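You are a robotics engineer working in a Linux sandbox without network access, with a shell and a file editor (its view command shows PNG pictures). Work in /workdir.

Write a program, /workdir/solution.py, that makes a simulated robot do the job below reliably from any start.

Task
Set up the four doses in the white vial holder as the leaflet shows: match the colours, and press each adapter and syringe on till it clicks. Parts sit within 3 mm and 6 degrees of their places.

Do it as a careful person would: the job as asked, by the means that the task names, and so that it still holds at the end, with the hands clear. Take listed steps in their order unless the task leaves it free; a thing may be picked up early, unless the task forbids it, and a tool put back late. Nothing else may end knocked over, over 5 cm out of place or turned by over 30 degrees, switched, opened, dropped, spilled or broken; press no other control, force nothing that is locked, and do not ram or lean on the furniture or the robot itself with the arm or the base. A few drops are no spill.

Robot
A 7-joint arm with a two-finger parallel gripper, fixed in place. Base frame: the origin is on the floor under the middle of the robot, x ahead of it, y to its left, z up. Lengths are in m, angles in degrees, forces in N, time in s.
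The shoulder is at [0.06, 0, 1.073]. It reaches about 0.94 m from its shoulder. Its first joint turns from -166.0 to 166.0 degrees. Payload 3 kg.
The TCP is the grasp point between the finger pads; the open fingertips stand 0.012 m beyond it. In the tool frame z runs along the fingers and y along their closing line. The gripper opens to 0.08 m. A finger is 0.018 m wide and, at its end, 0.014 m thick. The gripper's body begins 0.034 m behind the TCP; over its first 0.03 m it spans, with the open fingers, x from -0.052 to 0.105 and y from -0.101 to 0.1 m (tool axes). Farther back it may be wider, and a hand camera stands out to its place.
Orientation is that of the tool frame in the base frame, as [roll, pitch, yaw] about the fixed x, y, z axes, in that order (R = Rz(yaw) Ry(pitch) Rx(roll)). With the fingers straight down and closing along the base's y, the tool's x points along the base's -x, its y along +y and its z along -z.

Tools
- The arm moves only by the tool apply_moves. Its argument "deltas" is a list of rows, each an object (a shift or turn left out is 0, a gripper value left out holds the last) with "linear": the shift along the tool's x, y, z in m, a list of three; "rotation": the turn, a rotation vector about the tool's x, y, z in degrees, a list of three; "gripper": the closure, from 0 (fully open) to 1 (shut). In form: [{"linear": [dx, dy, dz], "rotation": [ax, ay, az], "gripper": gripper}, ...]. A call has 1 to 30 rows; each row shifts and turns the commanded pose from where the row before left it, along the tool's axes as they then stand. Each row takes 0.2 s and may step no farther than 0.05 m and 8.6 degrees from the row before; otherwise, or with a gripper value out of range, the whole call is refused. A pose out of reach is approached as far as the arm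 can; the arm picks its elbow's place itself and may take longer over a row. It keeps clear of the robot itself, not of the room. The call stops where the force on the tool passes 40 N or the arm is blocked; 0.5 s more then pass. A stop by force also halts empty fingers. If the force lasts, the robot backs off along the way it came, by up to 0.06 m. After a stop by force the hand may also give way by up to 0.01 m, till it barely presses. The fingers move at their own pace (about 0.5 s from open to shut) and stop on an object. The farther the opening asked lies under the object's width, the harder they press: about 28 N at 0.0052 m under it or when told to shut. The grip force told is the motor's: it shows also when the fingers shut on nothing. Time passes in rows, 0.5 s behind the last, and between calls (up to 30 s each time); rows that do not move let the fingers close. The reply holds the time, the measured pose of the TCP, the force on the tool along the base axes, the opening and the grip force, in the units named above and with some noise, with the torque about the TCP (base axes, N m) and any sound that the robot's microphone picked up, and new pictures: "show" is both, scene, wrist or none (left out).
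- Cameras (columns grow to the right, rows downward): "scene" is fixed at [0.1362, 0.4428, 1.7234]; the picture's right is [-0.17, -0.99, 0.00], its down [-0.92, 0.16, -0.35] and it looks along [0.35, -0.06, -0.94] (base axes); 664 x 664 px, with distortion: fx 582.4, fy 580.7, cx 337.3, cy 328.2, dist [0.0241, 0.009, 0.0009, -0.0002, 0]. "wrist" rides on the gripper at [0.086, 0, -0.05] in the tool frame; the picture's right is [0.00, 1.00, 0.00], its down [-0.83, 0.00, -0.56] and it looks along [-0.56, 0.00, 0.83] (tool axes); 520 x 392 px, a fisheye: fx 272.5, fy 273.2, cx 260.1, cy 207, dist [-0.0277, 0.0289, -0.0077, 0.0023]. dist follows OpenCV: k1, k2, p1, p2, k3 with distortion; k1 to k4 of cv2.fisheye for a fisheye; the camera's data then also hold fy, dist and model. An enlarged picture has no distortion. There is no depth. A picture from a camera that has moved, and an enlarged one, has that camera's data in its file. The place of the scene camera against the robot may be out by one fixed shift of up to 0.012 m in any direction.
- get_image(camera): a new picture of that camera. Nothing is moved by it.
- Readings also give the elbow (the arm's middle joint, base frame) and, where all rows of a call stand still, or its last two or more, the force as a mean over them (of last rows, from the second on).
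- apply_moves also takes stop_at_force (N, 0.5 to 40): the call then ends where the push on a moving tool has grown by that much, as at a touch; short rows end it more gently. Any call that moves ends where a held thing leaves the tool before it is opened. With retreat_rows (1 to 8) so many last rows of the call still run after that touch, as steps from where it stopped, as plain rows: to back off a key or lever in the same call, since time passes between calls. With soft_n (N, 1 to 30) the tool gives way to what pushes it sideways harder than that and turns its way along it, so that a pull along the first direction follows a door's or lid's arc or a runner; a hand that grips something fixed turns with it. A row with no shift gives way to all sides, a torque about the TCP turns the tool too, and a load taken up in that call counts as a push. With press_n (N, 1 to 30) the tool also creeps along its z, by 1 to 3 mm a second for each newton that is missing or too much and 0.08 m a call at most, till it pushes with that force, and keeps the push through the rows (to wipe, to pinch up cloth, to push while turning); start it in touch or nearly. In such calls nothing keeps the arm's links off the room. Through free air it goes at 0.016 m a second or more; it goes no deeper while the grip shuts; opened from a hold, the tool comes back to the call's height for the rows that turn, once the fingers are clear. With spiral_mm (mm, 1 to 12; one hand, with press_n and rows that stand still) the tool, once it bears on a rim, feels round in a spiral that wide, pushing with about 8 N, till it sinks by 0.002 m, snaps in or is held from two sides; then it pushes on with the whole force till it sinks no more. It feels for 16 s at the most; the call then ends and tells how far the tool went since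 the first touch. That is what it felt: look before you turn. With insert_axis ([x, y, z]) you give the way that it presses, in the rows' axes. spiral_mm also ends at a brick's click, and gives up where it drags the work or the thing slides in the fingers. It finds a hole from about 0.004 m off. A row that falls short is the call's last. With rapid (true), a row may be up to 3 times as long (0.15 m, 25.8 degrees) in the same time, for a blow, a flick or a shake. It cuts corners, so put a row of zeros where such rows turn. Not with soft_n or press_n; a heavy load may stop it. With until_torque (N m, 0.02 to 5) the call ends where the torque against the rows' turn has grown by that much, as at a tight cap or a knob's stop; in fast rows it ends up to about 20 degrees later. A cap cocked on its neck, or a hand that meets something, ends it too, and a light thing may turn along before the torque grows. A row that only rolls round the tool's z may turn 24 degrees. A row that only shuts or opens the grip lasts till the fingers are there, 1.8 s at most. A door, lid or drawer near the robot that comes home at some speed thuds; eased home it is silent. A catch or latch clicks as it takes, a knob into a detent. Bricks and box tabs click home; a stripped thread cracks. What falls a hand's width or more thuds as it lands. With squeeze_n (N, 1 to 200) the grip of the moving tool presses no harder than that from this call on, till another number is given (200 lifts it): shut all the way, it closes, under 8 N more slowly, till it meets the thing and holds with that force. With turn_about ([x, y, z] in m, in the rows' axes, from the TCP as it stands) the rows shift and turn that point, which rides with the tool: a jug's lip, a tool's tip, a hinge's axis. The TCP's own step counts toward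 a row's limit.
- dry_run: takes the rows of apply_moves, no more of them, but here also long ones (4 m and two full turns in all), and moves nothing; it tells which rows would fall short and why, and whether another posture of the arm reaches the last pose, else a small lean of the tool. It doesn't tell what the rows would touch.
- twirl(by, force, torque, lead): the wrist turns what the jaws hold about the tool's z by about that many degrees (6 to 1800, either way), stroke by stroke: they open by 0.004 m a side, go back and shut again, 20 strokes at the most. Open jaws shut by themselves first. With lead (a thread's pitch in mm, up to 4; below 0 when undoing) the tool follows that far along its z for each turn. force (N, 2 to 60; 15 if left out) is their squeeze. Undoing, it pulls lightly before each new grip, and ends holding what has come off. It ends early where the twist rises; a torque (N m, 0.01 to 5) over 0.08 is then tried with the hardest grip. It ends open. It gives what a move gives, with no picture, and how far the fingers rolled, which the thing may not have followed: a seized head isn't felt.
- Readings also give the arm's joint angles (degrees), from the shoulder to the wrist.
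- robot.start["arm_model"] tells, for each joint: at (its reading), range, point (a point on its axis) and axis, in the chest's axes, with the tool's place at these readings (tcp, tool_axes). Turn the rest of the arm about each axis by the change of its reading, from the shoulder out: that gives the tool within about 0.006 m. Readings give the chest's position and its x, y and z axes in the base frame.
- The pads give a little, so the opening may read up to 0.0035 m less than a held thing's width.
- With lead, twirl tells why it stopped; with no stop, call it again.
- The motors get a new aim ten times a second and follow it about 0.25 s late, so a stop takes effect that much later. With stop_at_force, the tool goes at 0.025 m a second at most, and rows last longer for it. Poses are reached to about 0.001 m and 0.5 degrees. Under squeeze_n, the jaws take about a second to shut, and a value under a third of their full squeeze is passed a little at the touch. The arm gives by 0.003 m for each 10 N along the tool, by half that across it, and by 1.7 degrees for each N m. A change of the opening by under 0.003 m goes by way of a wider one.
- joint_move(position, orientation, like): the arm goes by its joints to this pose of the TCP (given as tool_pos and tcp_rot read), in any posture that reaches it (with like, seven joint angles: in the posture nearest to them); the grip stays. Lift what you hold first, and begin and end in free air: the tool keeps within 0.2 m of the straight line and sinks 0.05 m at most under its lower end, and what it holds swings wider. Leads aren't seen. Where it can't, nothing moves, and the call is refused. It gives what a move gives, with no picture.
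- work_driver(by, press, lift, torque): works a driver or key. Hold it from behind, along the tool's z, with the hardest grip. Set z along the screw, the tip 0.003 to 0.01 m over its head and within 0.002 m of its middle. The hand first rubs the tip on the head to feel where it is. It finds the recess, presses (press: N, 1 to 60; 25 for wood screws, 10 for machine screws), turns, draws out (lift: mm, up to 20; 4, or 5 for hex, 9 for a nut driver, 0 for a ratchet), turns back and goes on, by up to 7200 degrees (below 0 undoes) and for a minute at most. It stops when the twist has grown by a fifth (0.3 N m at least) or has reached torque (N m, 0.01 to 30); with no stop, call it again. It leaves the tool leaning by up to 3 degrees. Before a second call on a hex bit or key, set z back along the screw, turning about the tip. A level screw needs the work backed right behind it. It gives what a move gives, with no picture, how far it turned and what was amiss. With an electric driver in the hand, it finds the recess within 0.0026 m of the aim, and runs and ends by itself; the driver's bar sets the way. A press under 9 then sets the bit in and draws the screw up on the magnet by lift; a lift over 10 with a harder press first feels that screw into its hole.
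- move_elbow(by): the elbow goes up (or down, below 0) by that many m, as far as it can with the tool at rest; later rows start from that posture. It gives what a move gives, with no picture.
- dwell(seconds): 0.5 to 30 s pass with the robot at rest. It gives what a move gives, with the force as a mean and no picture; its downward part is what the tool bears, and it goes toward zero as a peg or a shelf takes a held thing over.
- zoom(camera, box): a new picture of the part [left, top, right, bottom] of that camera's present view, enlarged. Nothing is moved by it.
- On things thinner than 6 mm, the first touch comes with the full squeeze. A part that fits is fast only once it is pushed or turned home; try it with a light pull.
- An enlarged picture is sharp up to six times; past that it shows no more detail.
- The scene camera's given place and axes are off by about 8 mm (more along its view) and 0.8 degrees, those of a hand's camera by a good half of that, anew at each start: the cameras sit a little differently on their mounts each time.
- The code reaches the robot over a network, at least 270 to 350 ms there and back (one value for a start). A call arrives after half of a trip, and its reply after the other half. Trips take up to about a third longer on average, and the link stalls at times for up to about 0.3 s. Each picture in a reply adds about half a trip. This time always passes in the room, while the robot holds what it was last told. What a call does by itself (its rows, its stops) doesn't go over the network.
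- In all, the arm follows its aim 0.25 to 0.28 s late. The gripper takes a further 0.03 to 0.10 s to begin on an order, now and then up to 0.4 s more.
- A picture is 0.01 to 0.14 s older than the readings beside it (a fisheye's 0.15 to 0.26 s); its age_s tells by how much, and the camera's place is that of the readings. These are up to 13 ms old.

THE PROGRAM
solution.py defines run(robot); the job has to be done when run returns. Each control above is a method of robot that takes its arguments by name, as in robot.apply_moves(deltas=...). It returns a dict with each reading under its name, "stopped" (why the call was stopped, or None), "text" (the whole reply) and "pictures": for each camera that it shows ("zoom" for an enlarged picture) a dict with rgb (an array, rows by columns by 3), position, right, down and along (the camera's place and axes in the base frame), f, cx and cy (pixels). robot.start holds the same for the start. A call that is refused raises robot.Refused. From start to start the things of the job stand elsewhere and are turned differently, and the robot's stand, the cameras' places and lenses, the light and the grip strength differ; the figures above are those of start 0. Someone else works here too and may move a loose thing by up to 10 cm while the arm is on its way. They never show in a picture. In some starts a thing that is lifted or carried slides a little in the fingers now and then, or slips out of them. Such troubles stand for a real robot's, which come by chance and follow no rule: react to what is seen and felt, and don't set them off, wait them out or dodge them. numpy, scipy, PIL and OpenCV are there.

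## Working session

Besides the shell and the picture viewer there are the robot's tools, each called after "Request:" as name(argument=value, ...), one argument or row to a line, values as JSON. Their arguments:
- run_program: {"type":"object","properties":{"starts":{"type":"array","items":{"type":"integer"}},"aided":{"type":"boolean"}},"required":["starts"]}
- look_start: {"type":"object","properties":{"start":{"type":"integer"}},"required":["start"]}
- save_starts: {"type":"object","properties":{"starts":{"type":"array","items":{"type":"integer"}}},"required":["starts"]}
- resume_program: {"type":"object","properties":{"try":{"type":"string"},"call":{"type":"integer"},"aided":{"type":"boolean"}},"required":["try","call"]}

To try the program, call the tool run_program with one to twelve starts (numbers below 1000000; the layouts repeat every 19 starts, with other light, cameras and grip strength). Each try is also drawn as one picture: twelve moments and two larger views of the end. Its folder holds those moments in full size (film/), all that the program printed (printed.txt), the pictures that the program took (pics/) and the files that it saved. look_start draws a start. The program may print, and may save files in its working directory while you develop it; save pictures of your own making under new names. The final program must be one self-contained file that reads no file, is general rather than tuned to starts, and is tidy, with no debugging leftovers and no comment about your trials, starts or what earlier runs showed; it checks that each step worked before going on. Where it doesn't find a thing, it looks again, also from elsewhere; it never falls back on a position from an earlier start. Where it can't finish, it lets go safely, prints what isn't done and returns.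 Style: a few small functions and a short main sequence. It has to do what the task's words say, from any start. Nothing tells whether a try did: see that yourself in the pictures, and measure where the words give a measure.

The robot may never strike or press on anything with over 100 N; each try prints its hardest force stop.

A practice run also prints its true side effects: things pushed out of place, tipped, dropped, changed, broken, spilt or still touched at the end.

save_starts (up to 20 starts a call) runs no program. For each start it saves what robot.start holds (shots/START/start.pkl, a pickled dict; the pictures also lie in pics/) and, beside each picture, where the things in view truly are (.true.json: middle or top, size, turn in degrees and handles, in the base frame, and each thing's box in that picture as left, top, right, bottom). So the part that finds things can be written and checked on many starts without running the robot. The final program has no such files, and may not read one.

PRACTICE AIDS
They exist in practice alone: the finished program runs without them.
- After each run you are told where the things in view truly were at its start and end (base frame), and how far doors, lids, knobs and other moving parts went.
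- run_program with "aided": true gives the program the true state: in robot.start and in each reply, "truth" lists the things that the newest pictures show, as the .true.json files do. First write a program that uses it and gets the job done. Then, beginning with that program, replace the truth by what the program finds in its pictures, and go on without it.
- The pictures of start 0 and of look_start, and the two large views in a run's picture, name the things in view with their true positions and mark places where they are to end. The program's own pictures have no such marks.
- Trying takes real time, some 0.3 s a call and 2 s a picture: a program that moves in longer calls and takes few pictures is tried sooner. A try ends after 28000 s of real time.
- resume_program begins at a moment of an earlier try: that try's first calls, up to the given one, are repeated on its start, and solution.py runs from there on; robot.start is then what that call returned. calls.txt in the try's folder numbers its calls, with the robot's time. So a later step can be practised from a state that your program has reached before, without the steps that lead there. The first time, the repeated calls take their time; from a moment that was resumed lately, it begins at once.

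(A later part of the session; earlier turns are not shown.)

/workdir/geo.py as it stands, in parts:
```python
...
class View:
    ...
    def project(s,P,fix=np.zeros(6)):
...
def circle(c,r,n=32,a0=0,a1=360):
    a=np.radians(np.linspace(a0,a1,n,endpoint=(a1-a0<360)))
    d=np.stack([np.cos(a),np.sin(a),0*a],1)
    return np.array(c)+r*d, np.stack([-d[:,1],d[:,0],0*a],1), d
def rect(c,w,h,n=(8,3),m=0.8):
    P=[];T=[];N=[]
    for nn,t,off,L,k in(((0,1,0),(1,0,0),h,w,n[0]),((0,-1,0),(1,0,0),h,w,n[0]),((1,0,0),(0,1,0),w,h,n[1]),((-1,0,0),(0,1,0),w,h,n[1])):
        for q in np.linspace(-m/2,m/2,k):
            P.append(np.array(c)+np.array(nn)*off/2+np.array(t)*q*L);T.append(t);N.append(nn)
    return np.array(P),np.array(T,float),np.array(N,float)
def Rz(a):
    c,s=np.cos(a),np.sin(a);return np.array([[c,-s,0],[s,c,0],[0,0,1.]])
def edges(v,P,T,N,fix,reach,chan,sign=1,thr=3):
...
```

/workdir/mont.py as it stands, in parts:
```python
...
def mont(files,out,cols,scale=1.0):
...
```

```bash
cd /workdir && ls && ls runs src && cat src/a_core.py && cat src/t_survey.py
```

```text
base.py
geo.py
mont.py
pics
runs
shots
solution.py
src
start0
t1.py
t2.py
t3.py
t4.py
t5.py
tmp
runs:
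001_start0
003_start0
004_start0
005_start0
006_start0
007_start0
008_start0
009_start0
010_start13
010_start3
010_start8

src:
a_core.py
t_survey.py
"""Sets up the four doses: vials into their wells, neck plate, adapters, syringes.

Lengths are in m and angles in degrees unless a name says otherwise. A pose is a 4 x 4 matrix.
"""
from collections import namedtuple
from functools import cached_property

import cv2
import numpy as np
from scipy.ndimage import gaussian_filter1d, map_coordinates
from scipy.optimize import least_squares
from scipy.spatial.transform import Rotation

UP = np.array([0.0, 0.0, 1.0])
TABLE = 0.74
HOLDER_TOP = 0.022
WELLS = (np.arange(4) - 1.5) * 0.062
POSTS = (-0.131, 0.131)


class Trouble(Exception):
    """A step did not work."""


# ---------------------------------------------------------------- poses

def pose(xyz=(0, 0, 0), yaw=0.0, pitch=0.0, roll=0.0):
    T = np.eye(4)
    T[:3, :3] = Rotation.from_euler("xyz", [roll, pitch, yaw], degrees=True).as_matrix()
    T[:3, 3] = xyz
    return T


def nudge(step):
    """The pose for a shift and a rotation vector in radians."""
    T = pose(step[:3])
    T[:3, :3] = Rotation.from_rotvec(step[3:]).as_matrix()
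    return T


def hand(xyz, yaw, lean=0.0):
    """Fingers down, the camera's side towards yaw; lean turns the fingers towards that side."""
    return pose(xyz, yaw, -lean, 180)


def put(T, points):
    return np.asarray(points, float) @ T[:3, :3].T + T[:3, 3]


def shifted(T, by):
    return pose(by) @ T


def yaw_of(T):
    return np.degrees(np.arctan2(T[1, 0], T[0, 0]))


def unit(v):
    return v / (np.linalg.norm(v, axis=-1, keepdims=True) + 1e-12)


inv = np.linalg.inv
MOUNT = pose((0.086, 0, -0.05), pitch=-34.08) @ pose(yaw=90)


# ---------------------------------------------------------------- pictures

class View:
    """A picture with its camera. The lens holds what has been learnt about that camera."""

    def __init__(self, picture, lens):
        self.data, self.lens = picture, lens
        self.rgb = picture["rgb"].astype(np.float32)
        axes = np.array([picture["right"], picture["down"], picture["along"]]).T
        self.given = pose(picture["position"])
        self.given[:3, :3] = Rotation.from_matrix(axes).as_matrix()

    @property
    def camera(self):
        return self.given @ nudge(self.lens.error)

    @property
    def tool(self):
        return self.given @ inv(MOUNT)

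    def project(self, points, camera=None):
        d = self.data
        x, y, z = np.moveaxis(put(inv(self.camera if camera is None else camera), points), -1, 0)
        if d.get("model") == "fisheye":
            r = np.hypot(x, y) + 1e-12
            angle = np.minimum(np.arctan2(r, z), 1.5)
            gain = angle * np.polyval([*d["dist"][::-1], 1], angle ** 2) / r
        else:
            gain = 1 / np.maximum(z, 1e-3)
            if "dist" in d:
                gain = gain * np.polyval([d["dist"][1], d["dist"][0], 1], (x * x + y * y) * gain ** 2)
        return np.stack([x * gain * d["f"] + d["cx"], y * gain * d.get("fy", d["f"]) + d["cy"]], -1)

    def sample(self, image, points):
        """The image's values where these points show; NaN outside the picture."""
        at = self.project(points)
        return map_coordinates(image, [at[..., 1], at[..., 0]], order=1, cval=np.nan)


class Lens:
    def __init__(self):
        self.error = np.zeros(6)
        self.white = np.ones(3, np.float32)


# ---------------------------------------------------------------- the arm

class Arm:
    """Keeps track of the commanded pose, the newest readings and what was heard."""

    def __init__(self, robot):
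        self.robot, self.lens = robot, Lens()
        self.state, self.sounds = robot.start, []
        self.aim = self.pose

    @property
    def pose(self):
        roll, pitch, yaw = self.state["tcp_rot"]
        return pose(self.state["tool_pos"], yaw, pitch, roll)

    @property
    def width(self):
        return self.state["grip_width"]

    def call(self, control, **arguments):
        reply = getattr(self.robot, control)(**arguments)
        if "tool_pos" in reply:
            self.state = reply
        if "heard" in reply:
            self.sounds.append(str(reply["heard"]))
        return reply

    def rows(self, start, goal, step):
        """Rows along a straight line, turning the way round that the wrist's joint allows."""
        turn = wrist_yaw(goal) - wrist_yaw(start)
        rest = Rotation.from_matrix((inv(pose(yaw=turn) @ start) @ goal)[:3, :3]).as_rotvec()
        shift = goal[:3, 3] - start[:3, 3]
        angle = abs(turn) + np.degrees(np.linalg.norm(rest))
        count = int(max(1, np.ceil(np.linalg.norm(shift) / step), np.ceil(angle / 8.4)))
        rows, last = [], start
        for part in np.arange(1, count + 1) / count:
            here = pose(yaw=turn * part) @ start @ nudge([0, 0, 0, *rest * part])
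            here[:3, 3] = start[:3, 3] + shift * part
            row, last = inv(last) @ here, here
            rows.append({"linear": row[:3, 3].tolist(),
                         "rotation": Rotation.from_matrix(row[:3, :3]).as_rotvec(degrees=True).tolist()})
        return rows

    def move(self, *goals, step=0.04, width=None, rest=1, **options):
        """Goes through the poses; returns True if it got there without a stop."""
        rows = [row for a, b in zip((self.aim,) + goals, goals) for row in self.rows(a, b, step)]
        rows += [{} for _ in range(rest)]
        if width is not None:
            rows[0]["gripper"] = 1 - width / 0.08
        for first in range(0, len(rows), 30):
            if self.call("apply_moves", deltas=rows[first:first + 30], **options)["stopped"]:
                self.aim = self.pose
                return False
        self.aim = goals[-1] if goals else self.aim
        return True

    def look(self, box=None):
        if box is None:
            return View(self.call("get_image", camera="wrist")["pictures"]["wrist"], self.lens)
        return View(self.call("zoom", camera="wrist", box=box)["pictures"]["zoom"], self.lens)


def wrist_yaw(T):
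    """The tool's yaw, counted so that it runs without a jump over the last joint's range."""
    middle = np.degrees(np.arctan2(T[1, 3], T[0, 3] - 0.06)) + 225
    return (yaw_of(T) - middle + 180) % 360 - 180 + middle

import pickle
def grid(T,half,res):
    g=np.arange(-half,half+res/2,res)
    X,Y=np.meshgrid(g,g)
    return put(T,np.stack([X,Y,0*X],-1))
def htemplate(u,v):
    du=np.abs((u%0.062)-0.031);row=np.abs(u)<0.124
    col=row&((np.hypot(du,v)<0.015)|((du<0.02)&(np.abs(v+0.032)<0.005)))
    white=(np.abs(u)<0.142)&(np.abs(v)<0.040)&~(row&((np.hypot(du,v)<0.024)|((du<0.024)&(np.abs(v+0.032)<0.009))))
    out=(np.abs(u)<0.16)&(np.abs(v)<0.06)&~((np.abs(u)<0.15)&(np.abs(v)<0.05))
    return [(m/m.sum()).astype(np.float32) for m in(col,white,out)]
def coarse(v):
    G=grid(pose((0.4,0.3,0.762)),0.6,0.005)
    mn,mx=v.rgb.min(2),v.rgb.max(2)
    W=np.nan_to_num(v.sample(np.clip(mn/np.percentile(mn,97),0,1),G));S=np.nan_to_num(v.sample((mx-mn)/(mx+10),G))
    best=(-9,)
    for yaw in range(0,360,3):
        K=grid(pose(yaw=-yaw),0.17,0.005)
        col,white,out=htemplate(K[...,0],K[...,1])
        sc=cv2.filter2D(W,-1,white-0.5*col-0.5*out)+cv2.filter2D(S,-1,col-0.5*white-0.5*out)
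        i=np.unravel_index(sc.argmax(),sc.shape)
        if sc[i]>best[0]: best=(sc[i],pose(G[i]-0.022*UP,yaw))
    return best
def run(robot):
    arm=Arm(robot);log=[]
    sc,H=max((coarse(View(p,Lens())) for p in robot.start['pictures'].values()),key=lambda b:b[0])
    print(sc,H[:3,3],yaw_of(H))
    for u,v,h,yaw,lean in [(0,-0.10,0.28,-90,15),(-0.10,-0.04,0.24,-150,10),(-0.03,0.0,0.17,-165,0),(0.0,0.03,0.2,-90,-15),(0.04,0.0,0.19,-10,0),(0.08,-0.06,0.26,-30,15)]:
        arm.move(H@hand((u,v,h),yaw,lean),rest=3)
        a=arm.look();b=arm.look([110,40,410,340]);c=arm.look([180,100,340,260])
        print(arm.state['joint angles'],(arm.pose[:3,3]-arm.aim[:3,3]).round(4))
        log.append(dict(pics=[a.data,b.data,c.data],aim=arm.aim,pose=arm.pose,truth=arm.call('get_image',camera='scene').get('truth') if u==0 and h>0.25 else None))
    pickle.dump(dict(H=H,log=log,truth=robot.start.get('truth')),open('log.pkl','wb'))
```

```bash
cd /workdir && cat geo.py && cat t2.py && cat mont.py
```

```text
import numpy as np, cv2, pickle
from scipy.spatial.transform import Rotation as Rot
from scipy.optimize import least_squares
from scipy.ndimage import map_coordinates, gaussian_filter1d
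class View:
    def __init__(s,pic):
        s.pic=pic; s.rgb=pic['rgb']; s.img=s.rgb.astype(np.float32)
        s.p0=np.array(pic['position'],float)
        s.R0=Rot.from_matrix(np.array([pic['right'],pic['down'],pic['along']]).T).as_matrix()
        s.f=np.array([pic['f'],pic.get('fy',pic['f'])]); s.c=np.array([pic['cx'],pic['cy']])
        s.model=pic.get('model'); s.k=pic.get('dist')
    def pose(s,fix):
        return s.p0+s.R0@fix[:3], s.R0@Rot.from_rotvec(fix[3:]).as_matrix()
    def project(s,P,fix=np.zeros(6)):
        p,R=s.pose(fix); Q=(P-p)@R
        x,y,z=Q[...,0],Q[...,1],Q[...,2]
        if s.model=='fisheye':
            r=np.hypot(x,y)+1e-12; t=np.arctan2(r,z); t2=t*t; k=s.k
            g=t*(1+t2*(k[0]+t2*(k[1]+t2*(k[2]+t2*k[3]))))/r
            u,v=x*g,y*g
        else:
            z=np.maximum(z,1e-3);u,v=x/z,y/z
            if s.model:
                k=s.k;r2=u*u+v*v;g=1+r2*(k[0]+r2*(k[1]+r2*k[4]))
                u,v=u*g+2*k[2]*u*v+k[3]*(r2+2*u*u),v*g+k[2]*(r2+2*v*v)+2*k[3]*u*v
        return np.stack([u,v],-1)*s.f+s.c
    def ortho(s,c,yaw,z,size,res,fix=np.zeros(6)):
        a=np.radians(yaw);u=np.array([np.cos(a),np.sin(a),0]);v=np.array([-u[1],u[0],0])
        X,Y=np.meshgrid(np.arange(-size[0]/2,size[0]/2,res),-np.arange(-size[1]/2,size[1]/2,res))
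        P=np.array([c[0],c[1],z])+X[...,None]*u+Y[...,None]*v
        m=s.project(P,fix).astype(np.float32)
        return cv2.remap(s.rgb,m[...,0],m[...,1],cv2.INTER_LINEAR)
def save(fn,im): cv2.imwrite(fn,np.ascontiguousarray(im[...,::-1]))
def circle(c,r,n=32,a0=0,a1=360):
    a=np.radians(np.linspace(a0,a1,n,endpoint=(a1-a0<360)))
    d=np.stack([np.cos(a),np.sin(a),0*a],1)
    return np.array(c)+r*d, np.stack([-d[:,1],d[:,0],0*a],1), d
def rect(c,w,h,n=(8,3),m=0.8):
    P=[];T=[];N=[]
    for nn,t,off,L,k in(((0,1,0),(1,0,0),h,w,n[0]),((0,-1,0),(1,0,0),h,w,n[0]),((1,0,0),(0,1,0),w,h,n[1]),((-1,0,0),(0,1,0),w,h,n[1])):
        for q in np.linspace(-m/2,m/2,k):
            P.append(np.array(c)+np.array(nn)*off/2+np.array(t)*q*L);T.append(t);N.append(nn)
    return np.array(P),np.array(T,float),np.array(N,float)
def Rz(a):
    c,s=np.cos(a),np.sin(a);return np.array([[c,-s,0],[s,c,0],[0,0,1.]])
def edges(v,P,T,N,fix,reach,chan,sign=1,thr=3):
    q=v.project(P,fix);t=v.project(P+1e-4*T,fix)-q;t/=np.linalg.norm(t,axis=1)[:,None]+1e-12
    n=np.stack([-t[:,1],t[:,0]],1);o=v.project(P+1e-4*N,fix)-q
    n*=np.sign((n*o).sum(1))[:,None]
    s=np.arange(-reach-2,reach+2.01,0.5)
    prof=0
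    for w in(-1,0,1):
        X=q[:,None]+s[None,:,None]*n[:,None]+w*t[:,None]
        prof=prof+map_coordinates(chan,[X[...,1],X[...,0]],order=1,cval=np.nan)/3
    g=gaussian_filter1d(prof,1.6,axis=1,order=1,mode='nearest')*2*sign
    ok=np.isfinite(g).all(1);g=np.nan_to_num(g)
    k=g[:,4:-4].argmax(1)+4;i=np.arange(len(k))
    a,b,c=g[i,k-1],g[i,k],g[i,k+1]
    ok&=(b>thr)&(b>=a)&(b>=c)
    d=s[k]+0.5*0.5*(a-c)/np.minimum(a-2*b+c,-1e-6)
    return q+d[:,None]*n,n,ok
from geo import *
import sys
L=pickle.load(open(sys.argv[1],'rb'))
L=[0]+L;V=[View(l["pic"]) for l in L[1:]]
def model(g):
    pitch,r,lv,lw,lh=g
    parts=[circle([(k-1.5)*pitch,0,0],r) for k in range(4)]+[rect([(k-1.5)*pitch,lv,0],lw,lh) for k in range(4)]
    return [np.vstack(x) for x in zip(*parts)]
def world(h,g):
    P,T,N=model(g);R=Rz(h[3]);return P@R.T+h[:3],T@R.T,N@R.T
for mode in('cam','tool','all'):
  x=np.r_[0.457+0.0,0.498,0.76,np.radians(-45),0.062,0.0215,-0.032,0.044,0.013,np.zeros(6),np.zeros(4)]
  x[:2]+=Rz(x[3])[:2,:2]@[0.020,-0.019]
  for v,l in zip(V,L[1:]):
    v.p0=np.array(l['pic']['position'])
    if mode=='tool': v.p0=l['p']+l['R']@[0.086,0,-0.05]
  if mode=='all': x=np.r_[x,np.zeros(3*7)]
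  def off(v,x): return x[15:17] if v.model else x[17:19]
  def fixof(i,x):
      f=x[9:15].copy()
      if mode=='all': f[:3]+=x[19+3*(i//2):22+3*(i//2)]
      return f
  for reach in(8,5,3,2,2):
    P,T,N=world(x[:4],x[4:9])
    E=[edges(v,P,T,N,fixof(i,x),reach,v.img.min(2)) for i,v in enumerate(V)]
    def res(x,split=False):
        P=world(x[:4],x[4:9])[0]
        r=[(((v.project(P,fixof(i,x))+off(v,x)-e[0])*e[1]).sum(1))[e[2]] for i,(v,e) in enumerate(zip(V,E))]
        return r if split else np.concatenate(r+[x[19:]/0.0004*0.5])
    x=least_squares(res,x,loss='soft_l1',f_scale=0.3,x_scale='jac').x
  np.set_printoptions(suppress=True,precision=2,linewidth=200)
  print(mode,x[:3]*1000,np.degrees(x[3]),x[4:9]*1000,'fix',x[9:12]*1000,np.degrees(x[12:15]),'pix',x[15:19])
  print([(len(r),round(float(np.median(abs(r))),2)) for r in res(x,True)])
  print(x[19:].reshape(-1,3)*1000)
for l in L[1::2]: print((l['R'].T@(l['pic']['position']-l['p'])-[0.086,0,-0.05])*1000)
import sys,cv2,numpy as np
def mont(files,out,cols,scale=1.0):
    ims=[cv2.imread(f) if isinstance(f,str) else f for f in files]
    ims=[cv2.resize(i,None,fx=scale,fy=scale,interpolation=cv2.INTER_AREA if scale<1 else cv2.INTER_CUBIC) for i in ims]
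    h=max(i.shape[0] for i in ims);w=max(i.shape[1] for i in ims)
    rows=(len(ims)+cols-1)//cols
    M=np.zeros((rows*h,cols*w,3),np.uint8)
    for k,i in enumerate(ims):
        M[k//cols*h:k//cols*h+i.shape[0],k%cols*w:k%cols*w+i.shape[1]]=i
    cv2.imwrite(out,M)
if __name__=='__main__':
    mont(sys.argv[4:],sys.argv[1],int(sys.argv[2]),float(sys.argv[3]))
```

View /workdir/start0/pics/000_scene.png

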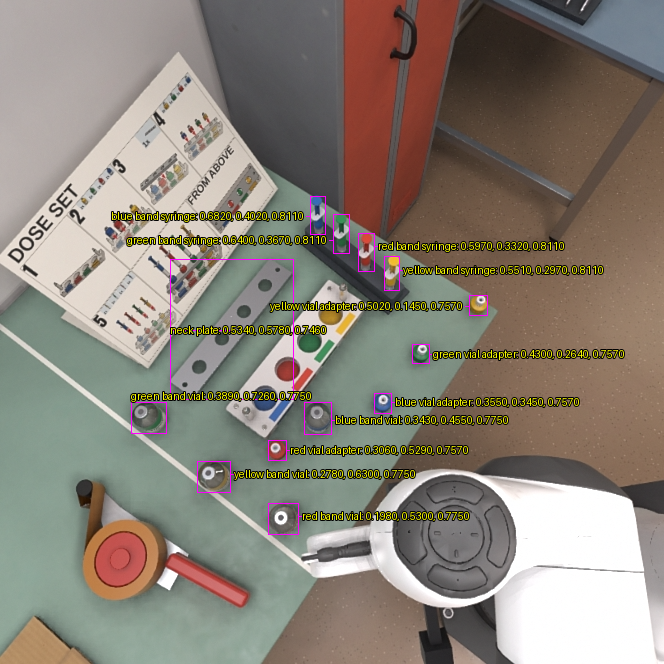

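```bash
cd /workdir && ls runs/010_start3/pics && python3 mont.py tmp/m.png 3 1.0 $(ls runs/010_start3/pics/*wrist.png | head -6)
```

```text
000_scene.json
000_scene.png
000_wrist.json
000_wrist.png
003_wrist.json
003_wrist.png
004_zoom.json
004_zoom.png
005_zoom.json
005_zoom.png
006_scene.json
006_scene.png
008_wrist.json
008_wrist.png
009_zoom.json
009_zoom.png
010_zoom.json
010_zoom.png
013_wrist.json
013_wrist.png
014_zoom.json
014_zoom.png
015_zoom.json
015_zoom.png
017_wrist.json
017_wrist.png
019_zoom.json
019_zoom.png
020_zoom.json
020_zoom.png
022_wrist.json
022_wrist.png
023_zoom.json
023_zoom.png
025_zoom.json
025_zoom.png
027_wrist.json
027_wrist.png
028_zoom.json
028_zoom.png
029_zoom.json
029_zoom.png
```

View /workdir/tmp/m.png

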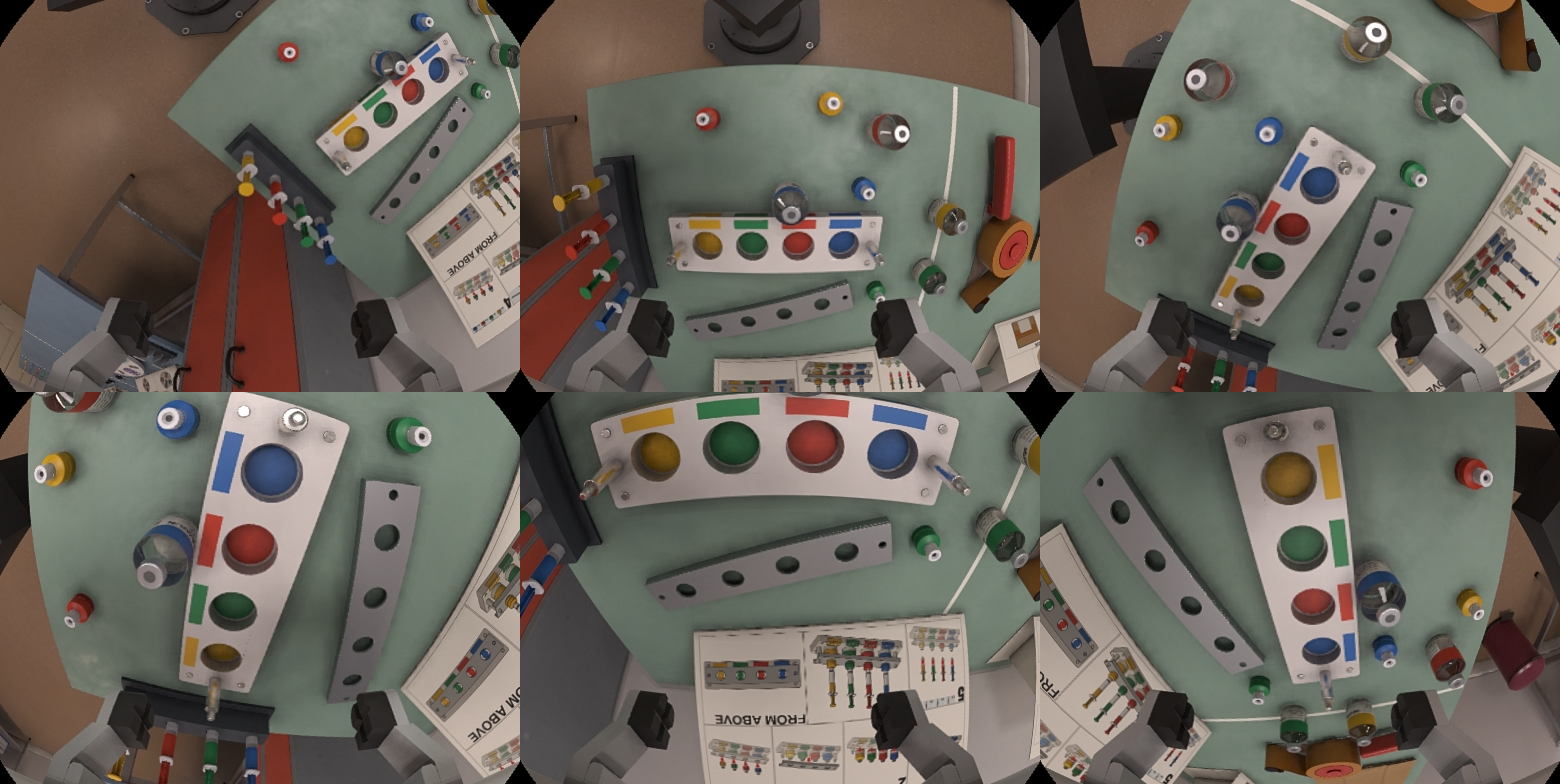

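```bash
cd /workdir && cat > t6.py <<'EOF'
from geo import *
import sys
np.set_printoptions(suppress=True,precision=2,linewidth=200)
def model(g):
    pitch,r,lv,lw,lh=g
    parts=[circle([(k-1.5)*pitch,0,0],r) for k in range(4)]+[rect([(k-1.5)*pitch,lv,0],lw,lh) for k in range(4)]
    return [np.vstack(x) for x in zip(*parts)]
def world(h,g):
    P,T,N=model(g);R=Rz(h[3]);return P@R.T+h[:3],T@R.T,N@R.T
for s in (3,8,13):
  D=pickle.load(open(f'runs/010_start{s}/log.pkl','rb'))
  H=D['H']
  if s==3:
      for p in D['log'][0]['pics']: print({k:v for k,v in p.items() if k!='rgb'},p['rgb'].shape)
  for kinds in((0,),(1,),(2,),(0,1,2)):
    V=[View(l['pics'][k]) for l in D['log'] for k in kinds];K=[k for l in D['log'] for k in kinds]
    x=np.r_[H[:2,3],0.762,np.arctan2(H[1,0],H[0,0]),0.062,0.0215,-0.0319,0.0437,0.0127,np.zeros(6),np.zeros(6)]
    for reach in(10,6,4,3,2,2):
      P,T,N=world(x[:4],x[4:9])
      E=[edges(v,P,T,N,x[9:15],int(reach*v.f[0]/272),v.img.min(2),thr=3*272/v.f[0]) for i,v in enumerate(V)]
      def res(x,split=False):
        P=world(x[:4],x[4:9])[0]
        r=[(((v.project(P,x[9:15])+x[15+2*k:17+2*k]-e[0])*e[1]).sum(1))[e[2]]*272/v.f[0] for k,v,e in zip(K,V,E)]
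        return r if split else np.concatenate(r+[x[15:]*(0.3 if len(kinds)>1 else 1000),(x[4:9]-[0.062,0.0215,-0.0319,0.0437,0.0127])*(1e5 if reach>3 else 1e2)])
      x=least_squares(res,x,loss='soft_l1',f_scale=0.3,x_scale='jac').x
    print(s,kinds,x[:3]*1000,round(np.degrees(x[3]),2),x[4:9]*1000,'fix',x[9:12]*1000,np.degrees(x[12:15]),'pix',x[15:],round(float(np.median(abs(np.concatenate(res(x,True))))),3))
  for l in D['log']:
      v=View(l['pics'][0]);A=l['aim'];P=l['pose']
      print('  cam-aim',(A[:3,:3].T@(v.p0-A[:3,3])-[0.086,0,-0.05])*1000,'pose-aim',(P[:3,3]-A[:3,3])*1000,np.degrees(Rot.from_matrix(A[:3,:3].T@P[:3,:3]).as_rotvec()))
EOF
python3 t6.py
```

```text
{'position': array([0.23, 0.32, 1.09]), 'right': array([-0.71,  0.71, -0.  ]), 'down': array([0.67, 0.67, 0.33]), 'along': array([ 0.23,  0.23, -0.94]), 'f': 272.5, 'cx': 260.1, 'cy': 207.0, 'fy': 273.2, 'dist': array([-0.03,  0.03, -0.01,  0.  ]), 'model': 'fisheye', 'age_s': 0.175} (392, 520, 3)
{'position': array([0.23, 0.32, 1.09]), 'right': array([-0.71,  0.71, -0.  ]), 'down': array([0.67, 0.67, 0.33]), 'along': array([ 0.23,  0.23, -0.94]), 'f': 356.3, 'cx': 260.0, 'cy': 296.3, 'age_s': 0.19} (520, 520, 3)
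{'position': array([0.23, 0.32, 1.09]), 'right': array([-0.71,  0.71, -0.  ]), 'down': array([0.67, 0.67, 0.33]), 'along': array([ 0.23,  0.23, -0.94]), 'f': 808.8, 'cx': 260.0, 'cy': 351.2, 'age_s': 0.159} (520, 520, 3)
3 (0,) [350.88 436.21 763.8 ] -45.02 [ 61.73  21.46 -31.79  43.58  12.6 ] fix [ 3.2  -2.6   3.79] [-0.18  0.42  0.4 ] pix [-0.  0.  0.  0.  0.  0.] 0.105
3 (1,) [350.92 436.21 763.57] -45.04 [ 61.76  21.56 -31.8   43.7   12.83] fix [ 3.08 -2.83  3.97] [-0.13  0.35  0.43] pix [-0. -0. -0. -0.  0.  0.] 0.071
3 (2,) [350.88 436.26 763.24] -45.12 [ 61.49  21.52 -31.67  43.54  12.81] fix [ 2.86 -3.51  5.38] [-0.23  0.39  0.5 ] pix [ 0.  0.  0. -0. -0. -0.] 0.051
3 (0, 1, 2) [350.89 436.22 763.88] -45.05 [ 61.72  21.53 -31.78  43.64  12.76] fix [ 3.04 -2.52  3.75] [-0.15  0.33  0.43] pix [-0.56 -0.14 -0.2   0.35 -0.27  0.97] 0.096
  cam-aim [1.8  2.55 1.47] pose-aim [-2.59  0.21 -0.9 ] [ 0.1 -0.  -0. ]
  cam-aim [ 0.39  0.15 -0.87] pose-aim [0.59 0.37 1.1 ] [ 0.02  0.   -0.1 ]
  cam-aim [ 2.86 -1.67  0.  ] pose-aim [-2.09 -0.11  0.1 ] [ 0.1 -0.1 -0.3]
  cam-aim [ 1.17  0.85 -1.21] pose-aim [-1.01 -0.41  0.6 ] [0.13 0.1  0.1 ]
  cam-aim [-0.29  0.18 -0.6 ] pose-aim [0.12 0.18 0.3 ] [ 0.  -0.  -0.1]
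  cam-aim [-0.14  1.51  0.02] pose-aim [-0.84 -0.41  0.  ] [0.07 0.1  0.1 ]
8 (0,) [456.3   60.9  764.47] -89.99 [ 61.61  21.4  -31.72  43.46  12.6 ] fix [-2.03  0.65  4.58] [ 0.04 -0.26 -0.24] pix [-0. -0.  0.  0.  0.  0.] 0.112
8 (1,) [456.3   60.86 763.86] -89.99 [ 61.7   21.52 -31.75  43.66  12.8 ] fix [-2.01  0.36  4.8 ] [ 0.12 -0.36 -0.27] pix [-0.  0. -0. -0.  0.  0.] 0.086
8 (2,) [456.31  60.9  763.  ] -89.95 [ 61.65  21.57 -31.74  43.65  12.86] fix [-1.97 -0.94  5.93] [-0.04 -0.39 -0.3 ] pix [ 0. -0. -0.  0. -0. -0.] 0.058
8 (0, 1, 2) [456.3   60.88 764.15] -90.0 [ 61.65  21.49 -31.74  43.58  12.74] fix [-2.11  0.45  4.71] [ 0.11 -0.4  -0.24] pix [-0.7  -0.37 -0.37 -0.02 -0.62  0.27] 0.099
  cam-aim [2.4  0.5  1.74] pose-aim [-2.4 -0.4 -0.8] [-0.03 -0.1   0.1 ]
  cam-aim [ 0.78 -0.55 -0.8 ] pose-aim [-0.4 -0.3  0.9] [0.2 0.  0. ]
  cam-aim [-0.38 -0.77 -1.7 ] pose-aim [-0.6 -1.3  1.4] [ 0.2  0.1 -0.1]
  cam-aim [0.37 0.6  0.25] pose-aim [ 0.1 -0.3 -0.2] [-0.2  -0.1   0.39]
  cam-aim [-0.63  1.6  -0.2 ] pose-aim [-0.9  0.3  0. ] [-0.3  0.1  0.3]
  cam-aim [ 0.33 -1.76  0.04] pose-aim [ 1.1 -1.5 -0.2] [-0.1  0.1  0. ]
13 (0,) [354.07 366.59 763.45] -45.05 [ 61.26  18.67 -13.85  38.4   19.01] fix [ 0.29  1.49 -2.97] [-0.1   0.24 -0.21] pix [-0.  0.  0.  0.  0.  0.] 0.536
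13 (1,) [360.69 372.13 750.7 ] -45.08 [ 61.3   19.47 -26.96  37.41  10.41] fix [ 0.81 -7.98  9.28] [-0.8   0.02 -0.34] pix [ 0.  0.  0. -0.  0.  0.] 0.621
13 (2,) [366.88 380.57 754.9 ] -45.18 [ 62.86  22.3  -35.15  40.3   10.97] fix [ -1.4  -15.26  18.96] [-2.69  0.57  0.05] pix [ 0. -0. -0. -0. -0. -0.] 0.633
13 (0, 1, 2) [363.98 376.59 772.94] -45.67 [ 57.52  20.2  -29.53  38.38  13.27] fix [-0.33 -7.02  9.86] [-0.11  0.35  0.6 ] pix [-0.6   0.44 -0.04  0.86  0.15  1.41] 0.671
  cam-aim [-0.11  0.07  0.13] pose-aim [-0.09  0.51 -0.2 ] [ 0.   0.1 -0. ]
  cam-aim [ 0.68 -0.88 -0.52] pose-aim [-0.71 -0.33  0.2 ] [-0.1  0.1  0. ]
  cam-aim [-0.77 -0.95  3.7 ] pose-aim [ 0.41 -0.71 -3.8 ] [-0.  -0.   0.1]
  cam-aim [ 0.65 -0.49  0.38] pose-aim [-0.01  0.29 -0.7 ] [-0.05  0.2  -0.19]
  cam-aim [ 1.29  0.55 -0.3 ] pose-aim [ 0.12 -0.82  0.4 ] [-0.4 -0.   0.1]
  cam-aim [1.3  2.1  1.65] pose-aim [-2.04 -1.51 -1.3 ] [-0.2 -0.1 -0. ]
```

```bash
cd /workdir && ls runs/006_start0 runs/006_start0/film runs/007_start0/film; cat runs/006_start0/calls.txt | head -50
```

```text
runs/006_start0:
calls.txt
film
film.png
log.pkl
pics
printed.txt
solution.py

runs/006_start0/film:
00_0s.png
01_12s.png
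02_18s.png
03_30s.png
04_43s.png
05_49s.png
06_62s.png
07_67s.png
08_79s.png
09_92s.png
10_98s.png
11_99s.png

runs/007_start0/film:
00_0s.png
01_17s.png
02_36s.png
03_53s.png
04_70s.png
05_87s.png
06_101s.png
07_122s.png
08_146s.png
09_173s.png
10_207s.png
11_234s.png
1 2.4 s apply_moves
2 4.0 s apply_moves
3 4.4 s zoom
4 6.0 s apply_moves
5 6.3 s zoom
6 8.2 s apply_moves
7 8.5 s zoom
8 10.4 s apply_moves
9 12.1 s apply_moves
10 13.5 s apply_moves
11 13.9 s zoom
12 15.4 s apply_moves
13 15.7 s zoom
14 17.2 s apply_moves
15 17.6 s zoom
16 20.3 s apply_moves
17 20.6 s zoom
18 22.5 s apply_moves
19 24.2 s apply_moves
20 26.2 s apply_moves
21 27.9 s apply_moves
22 28.3 s zoom
23 29.7 s apply_moves
24 30.1 s zoom
25 32.0 s apply_moves
26 32.3 s zoom
27 34.2 s apply_moves
28 36.5 s apply_moves
29 37.9 s apply_moves
30 38.3 s zoom
31 39.8 s apply_moves
32 40.1 s zoom
33 42.8 s apply_moves
34 43.1 s zoom
35 45.0 s apply_moves
36 46.8 s apply_moves
37 49.3 s apply_moves
38 51.0 s apply_moves
39 51.4 s zoom
40 52.8 s apply_moves
41 53.2 s zoom
42 55.1 s apply_moves
43 55.5 s zoom
44 57.4 s apply_moves
45 60.1 s apply_moves
46 61.6 s apply_moves
47 62.0 s zoom
48 63.5 s apply_moves
49 63.8 s zoom
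50 66.5 s apply_moves
```

```bash
cd /workdir && python3 - <<'EOF'
import pickle,numpy as np,cv2
from mont import mont
ims=[]
for s in (8,13):
    D=pickle.load(open(f'runs/010_start{s}/log.pkl','rb'))
    ims+=[l['pics'][0]['rgb'][...,::-1].copy() for l in D['log']]
mont(ims,'tmp/m.png',3,1.0)
print(D['truth'][:2] if D['truth'] else None)
EOF
```

```text
[{'name': 'neck plate', 'centre': [0.428, 0.452, 0.746], 'size': [0.282, 0.051, 0.013], 'yaw': -43.0, 'tilt': 0, 'foot_top_z': [0.74, 0.753]}, {'name': 'blue band vial', 'centre': [0.116, 0.476, 0.775], 'size': [0.042, 0.042, 0.069], 'yaw': 68.0, 'tilt': 0, 'foot_top_z': [0.74, 0.809]}]
```

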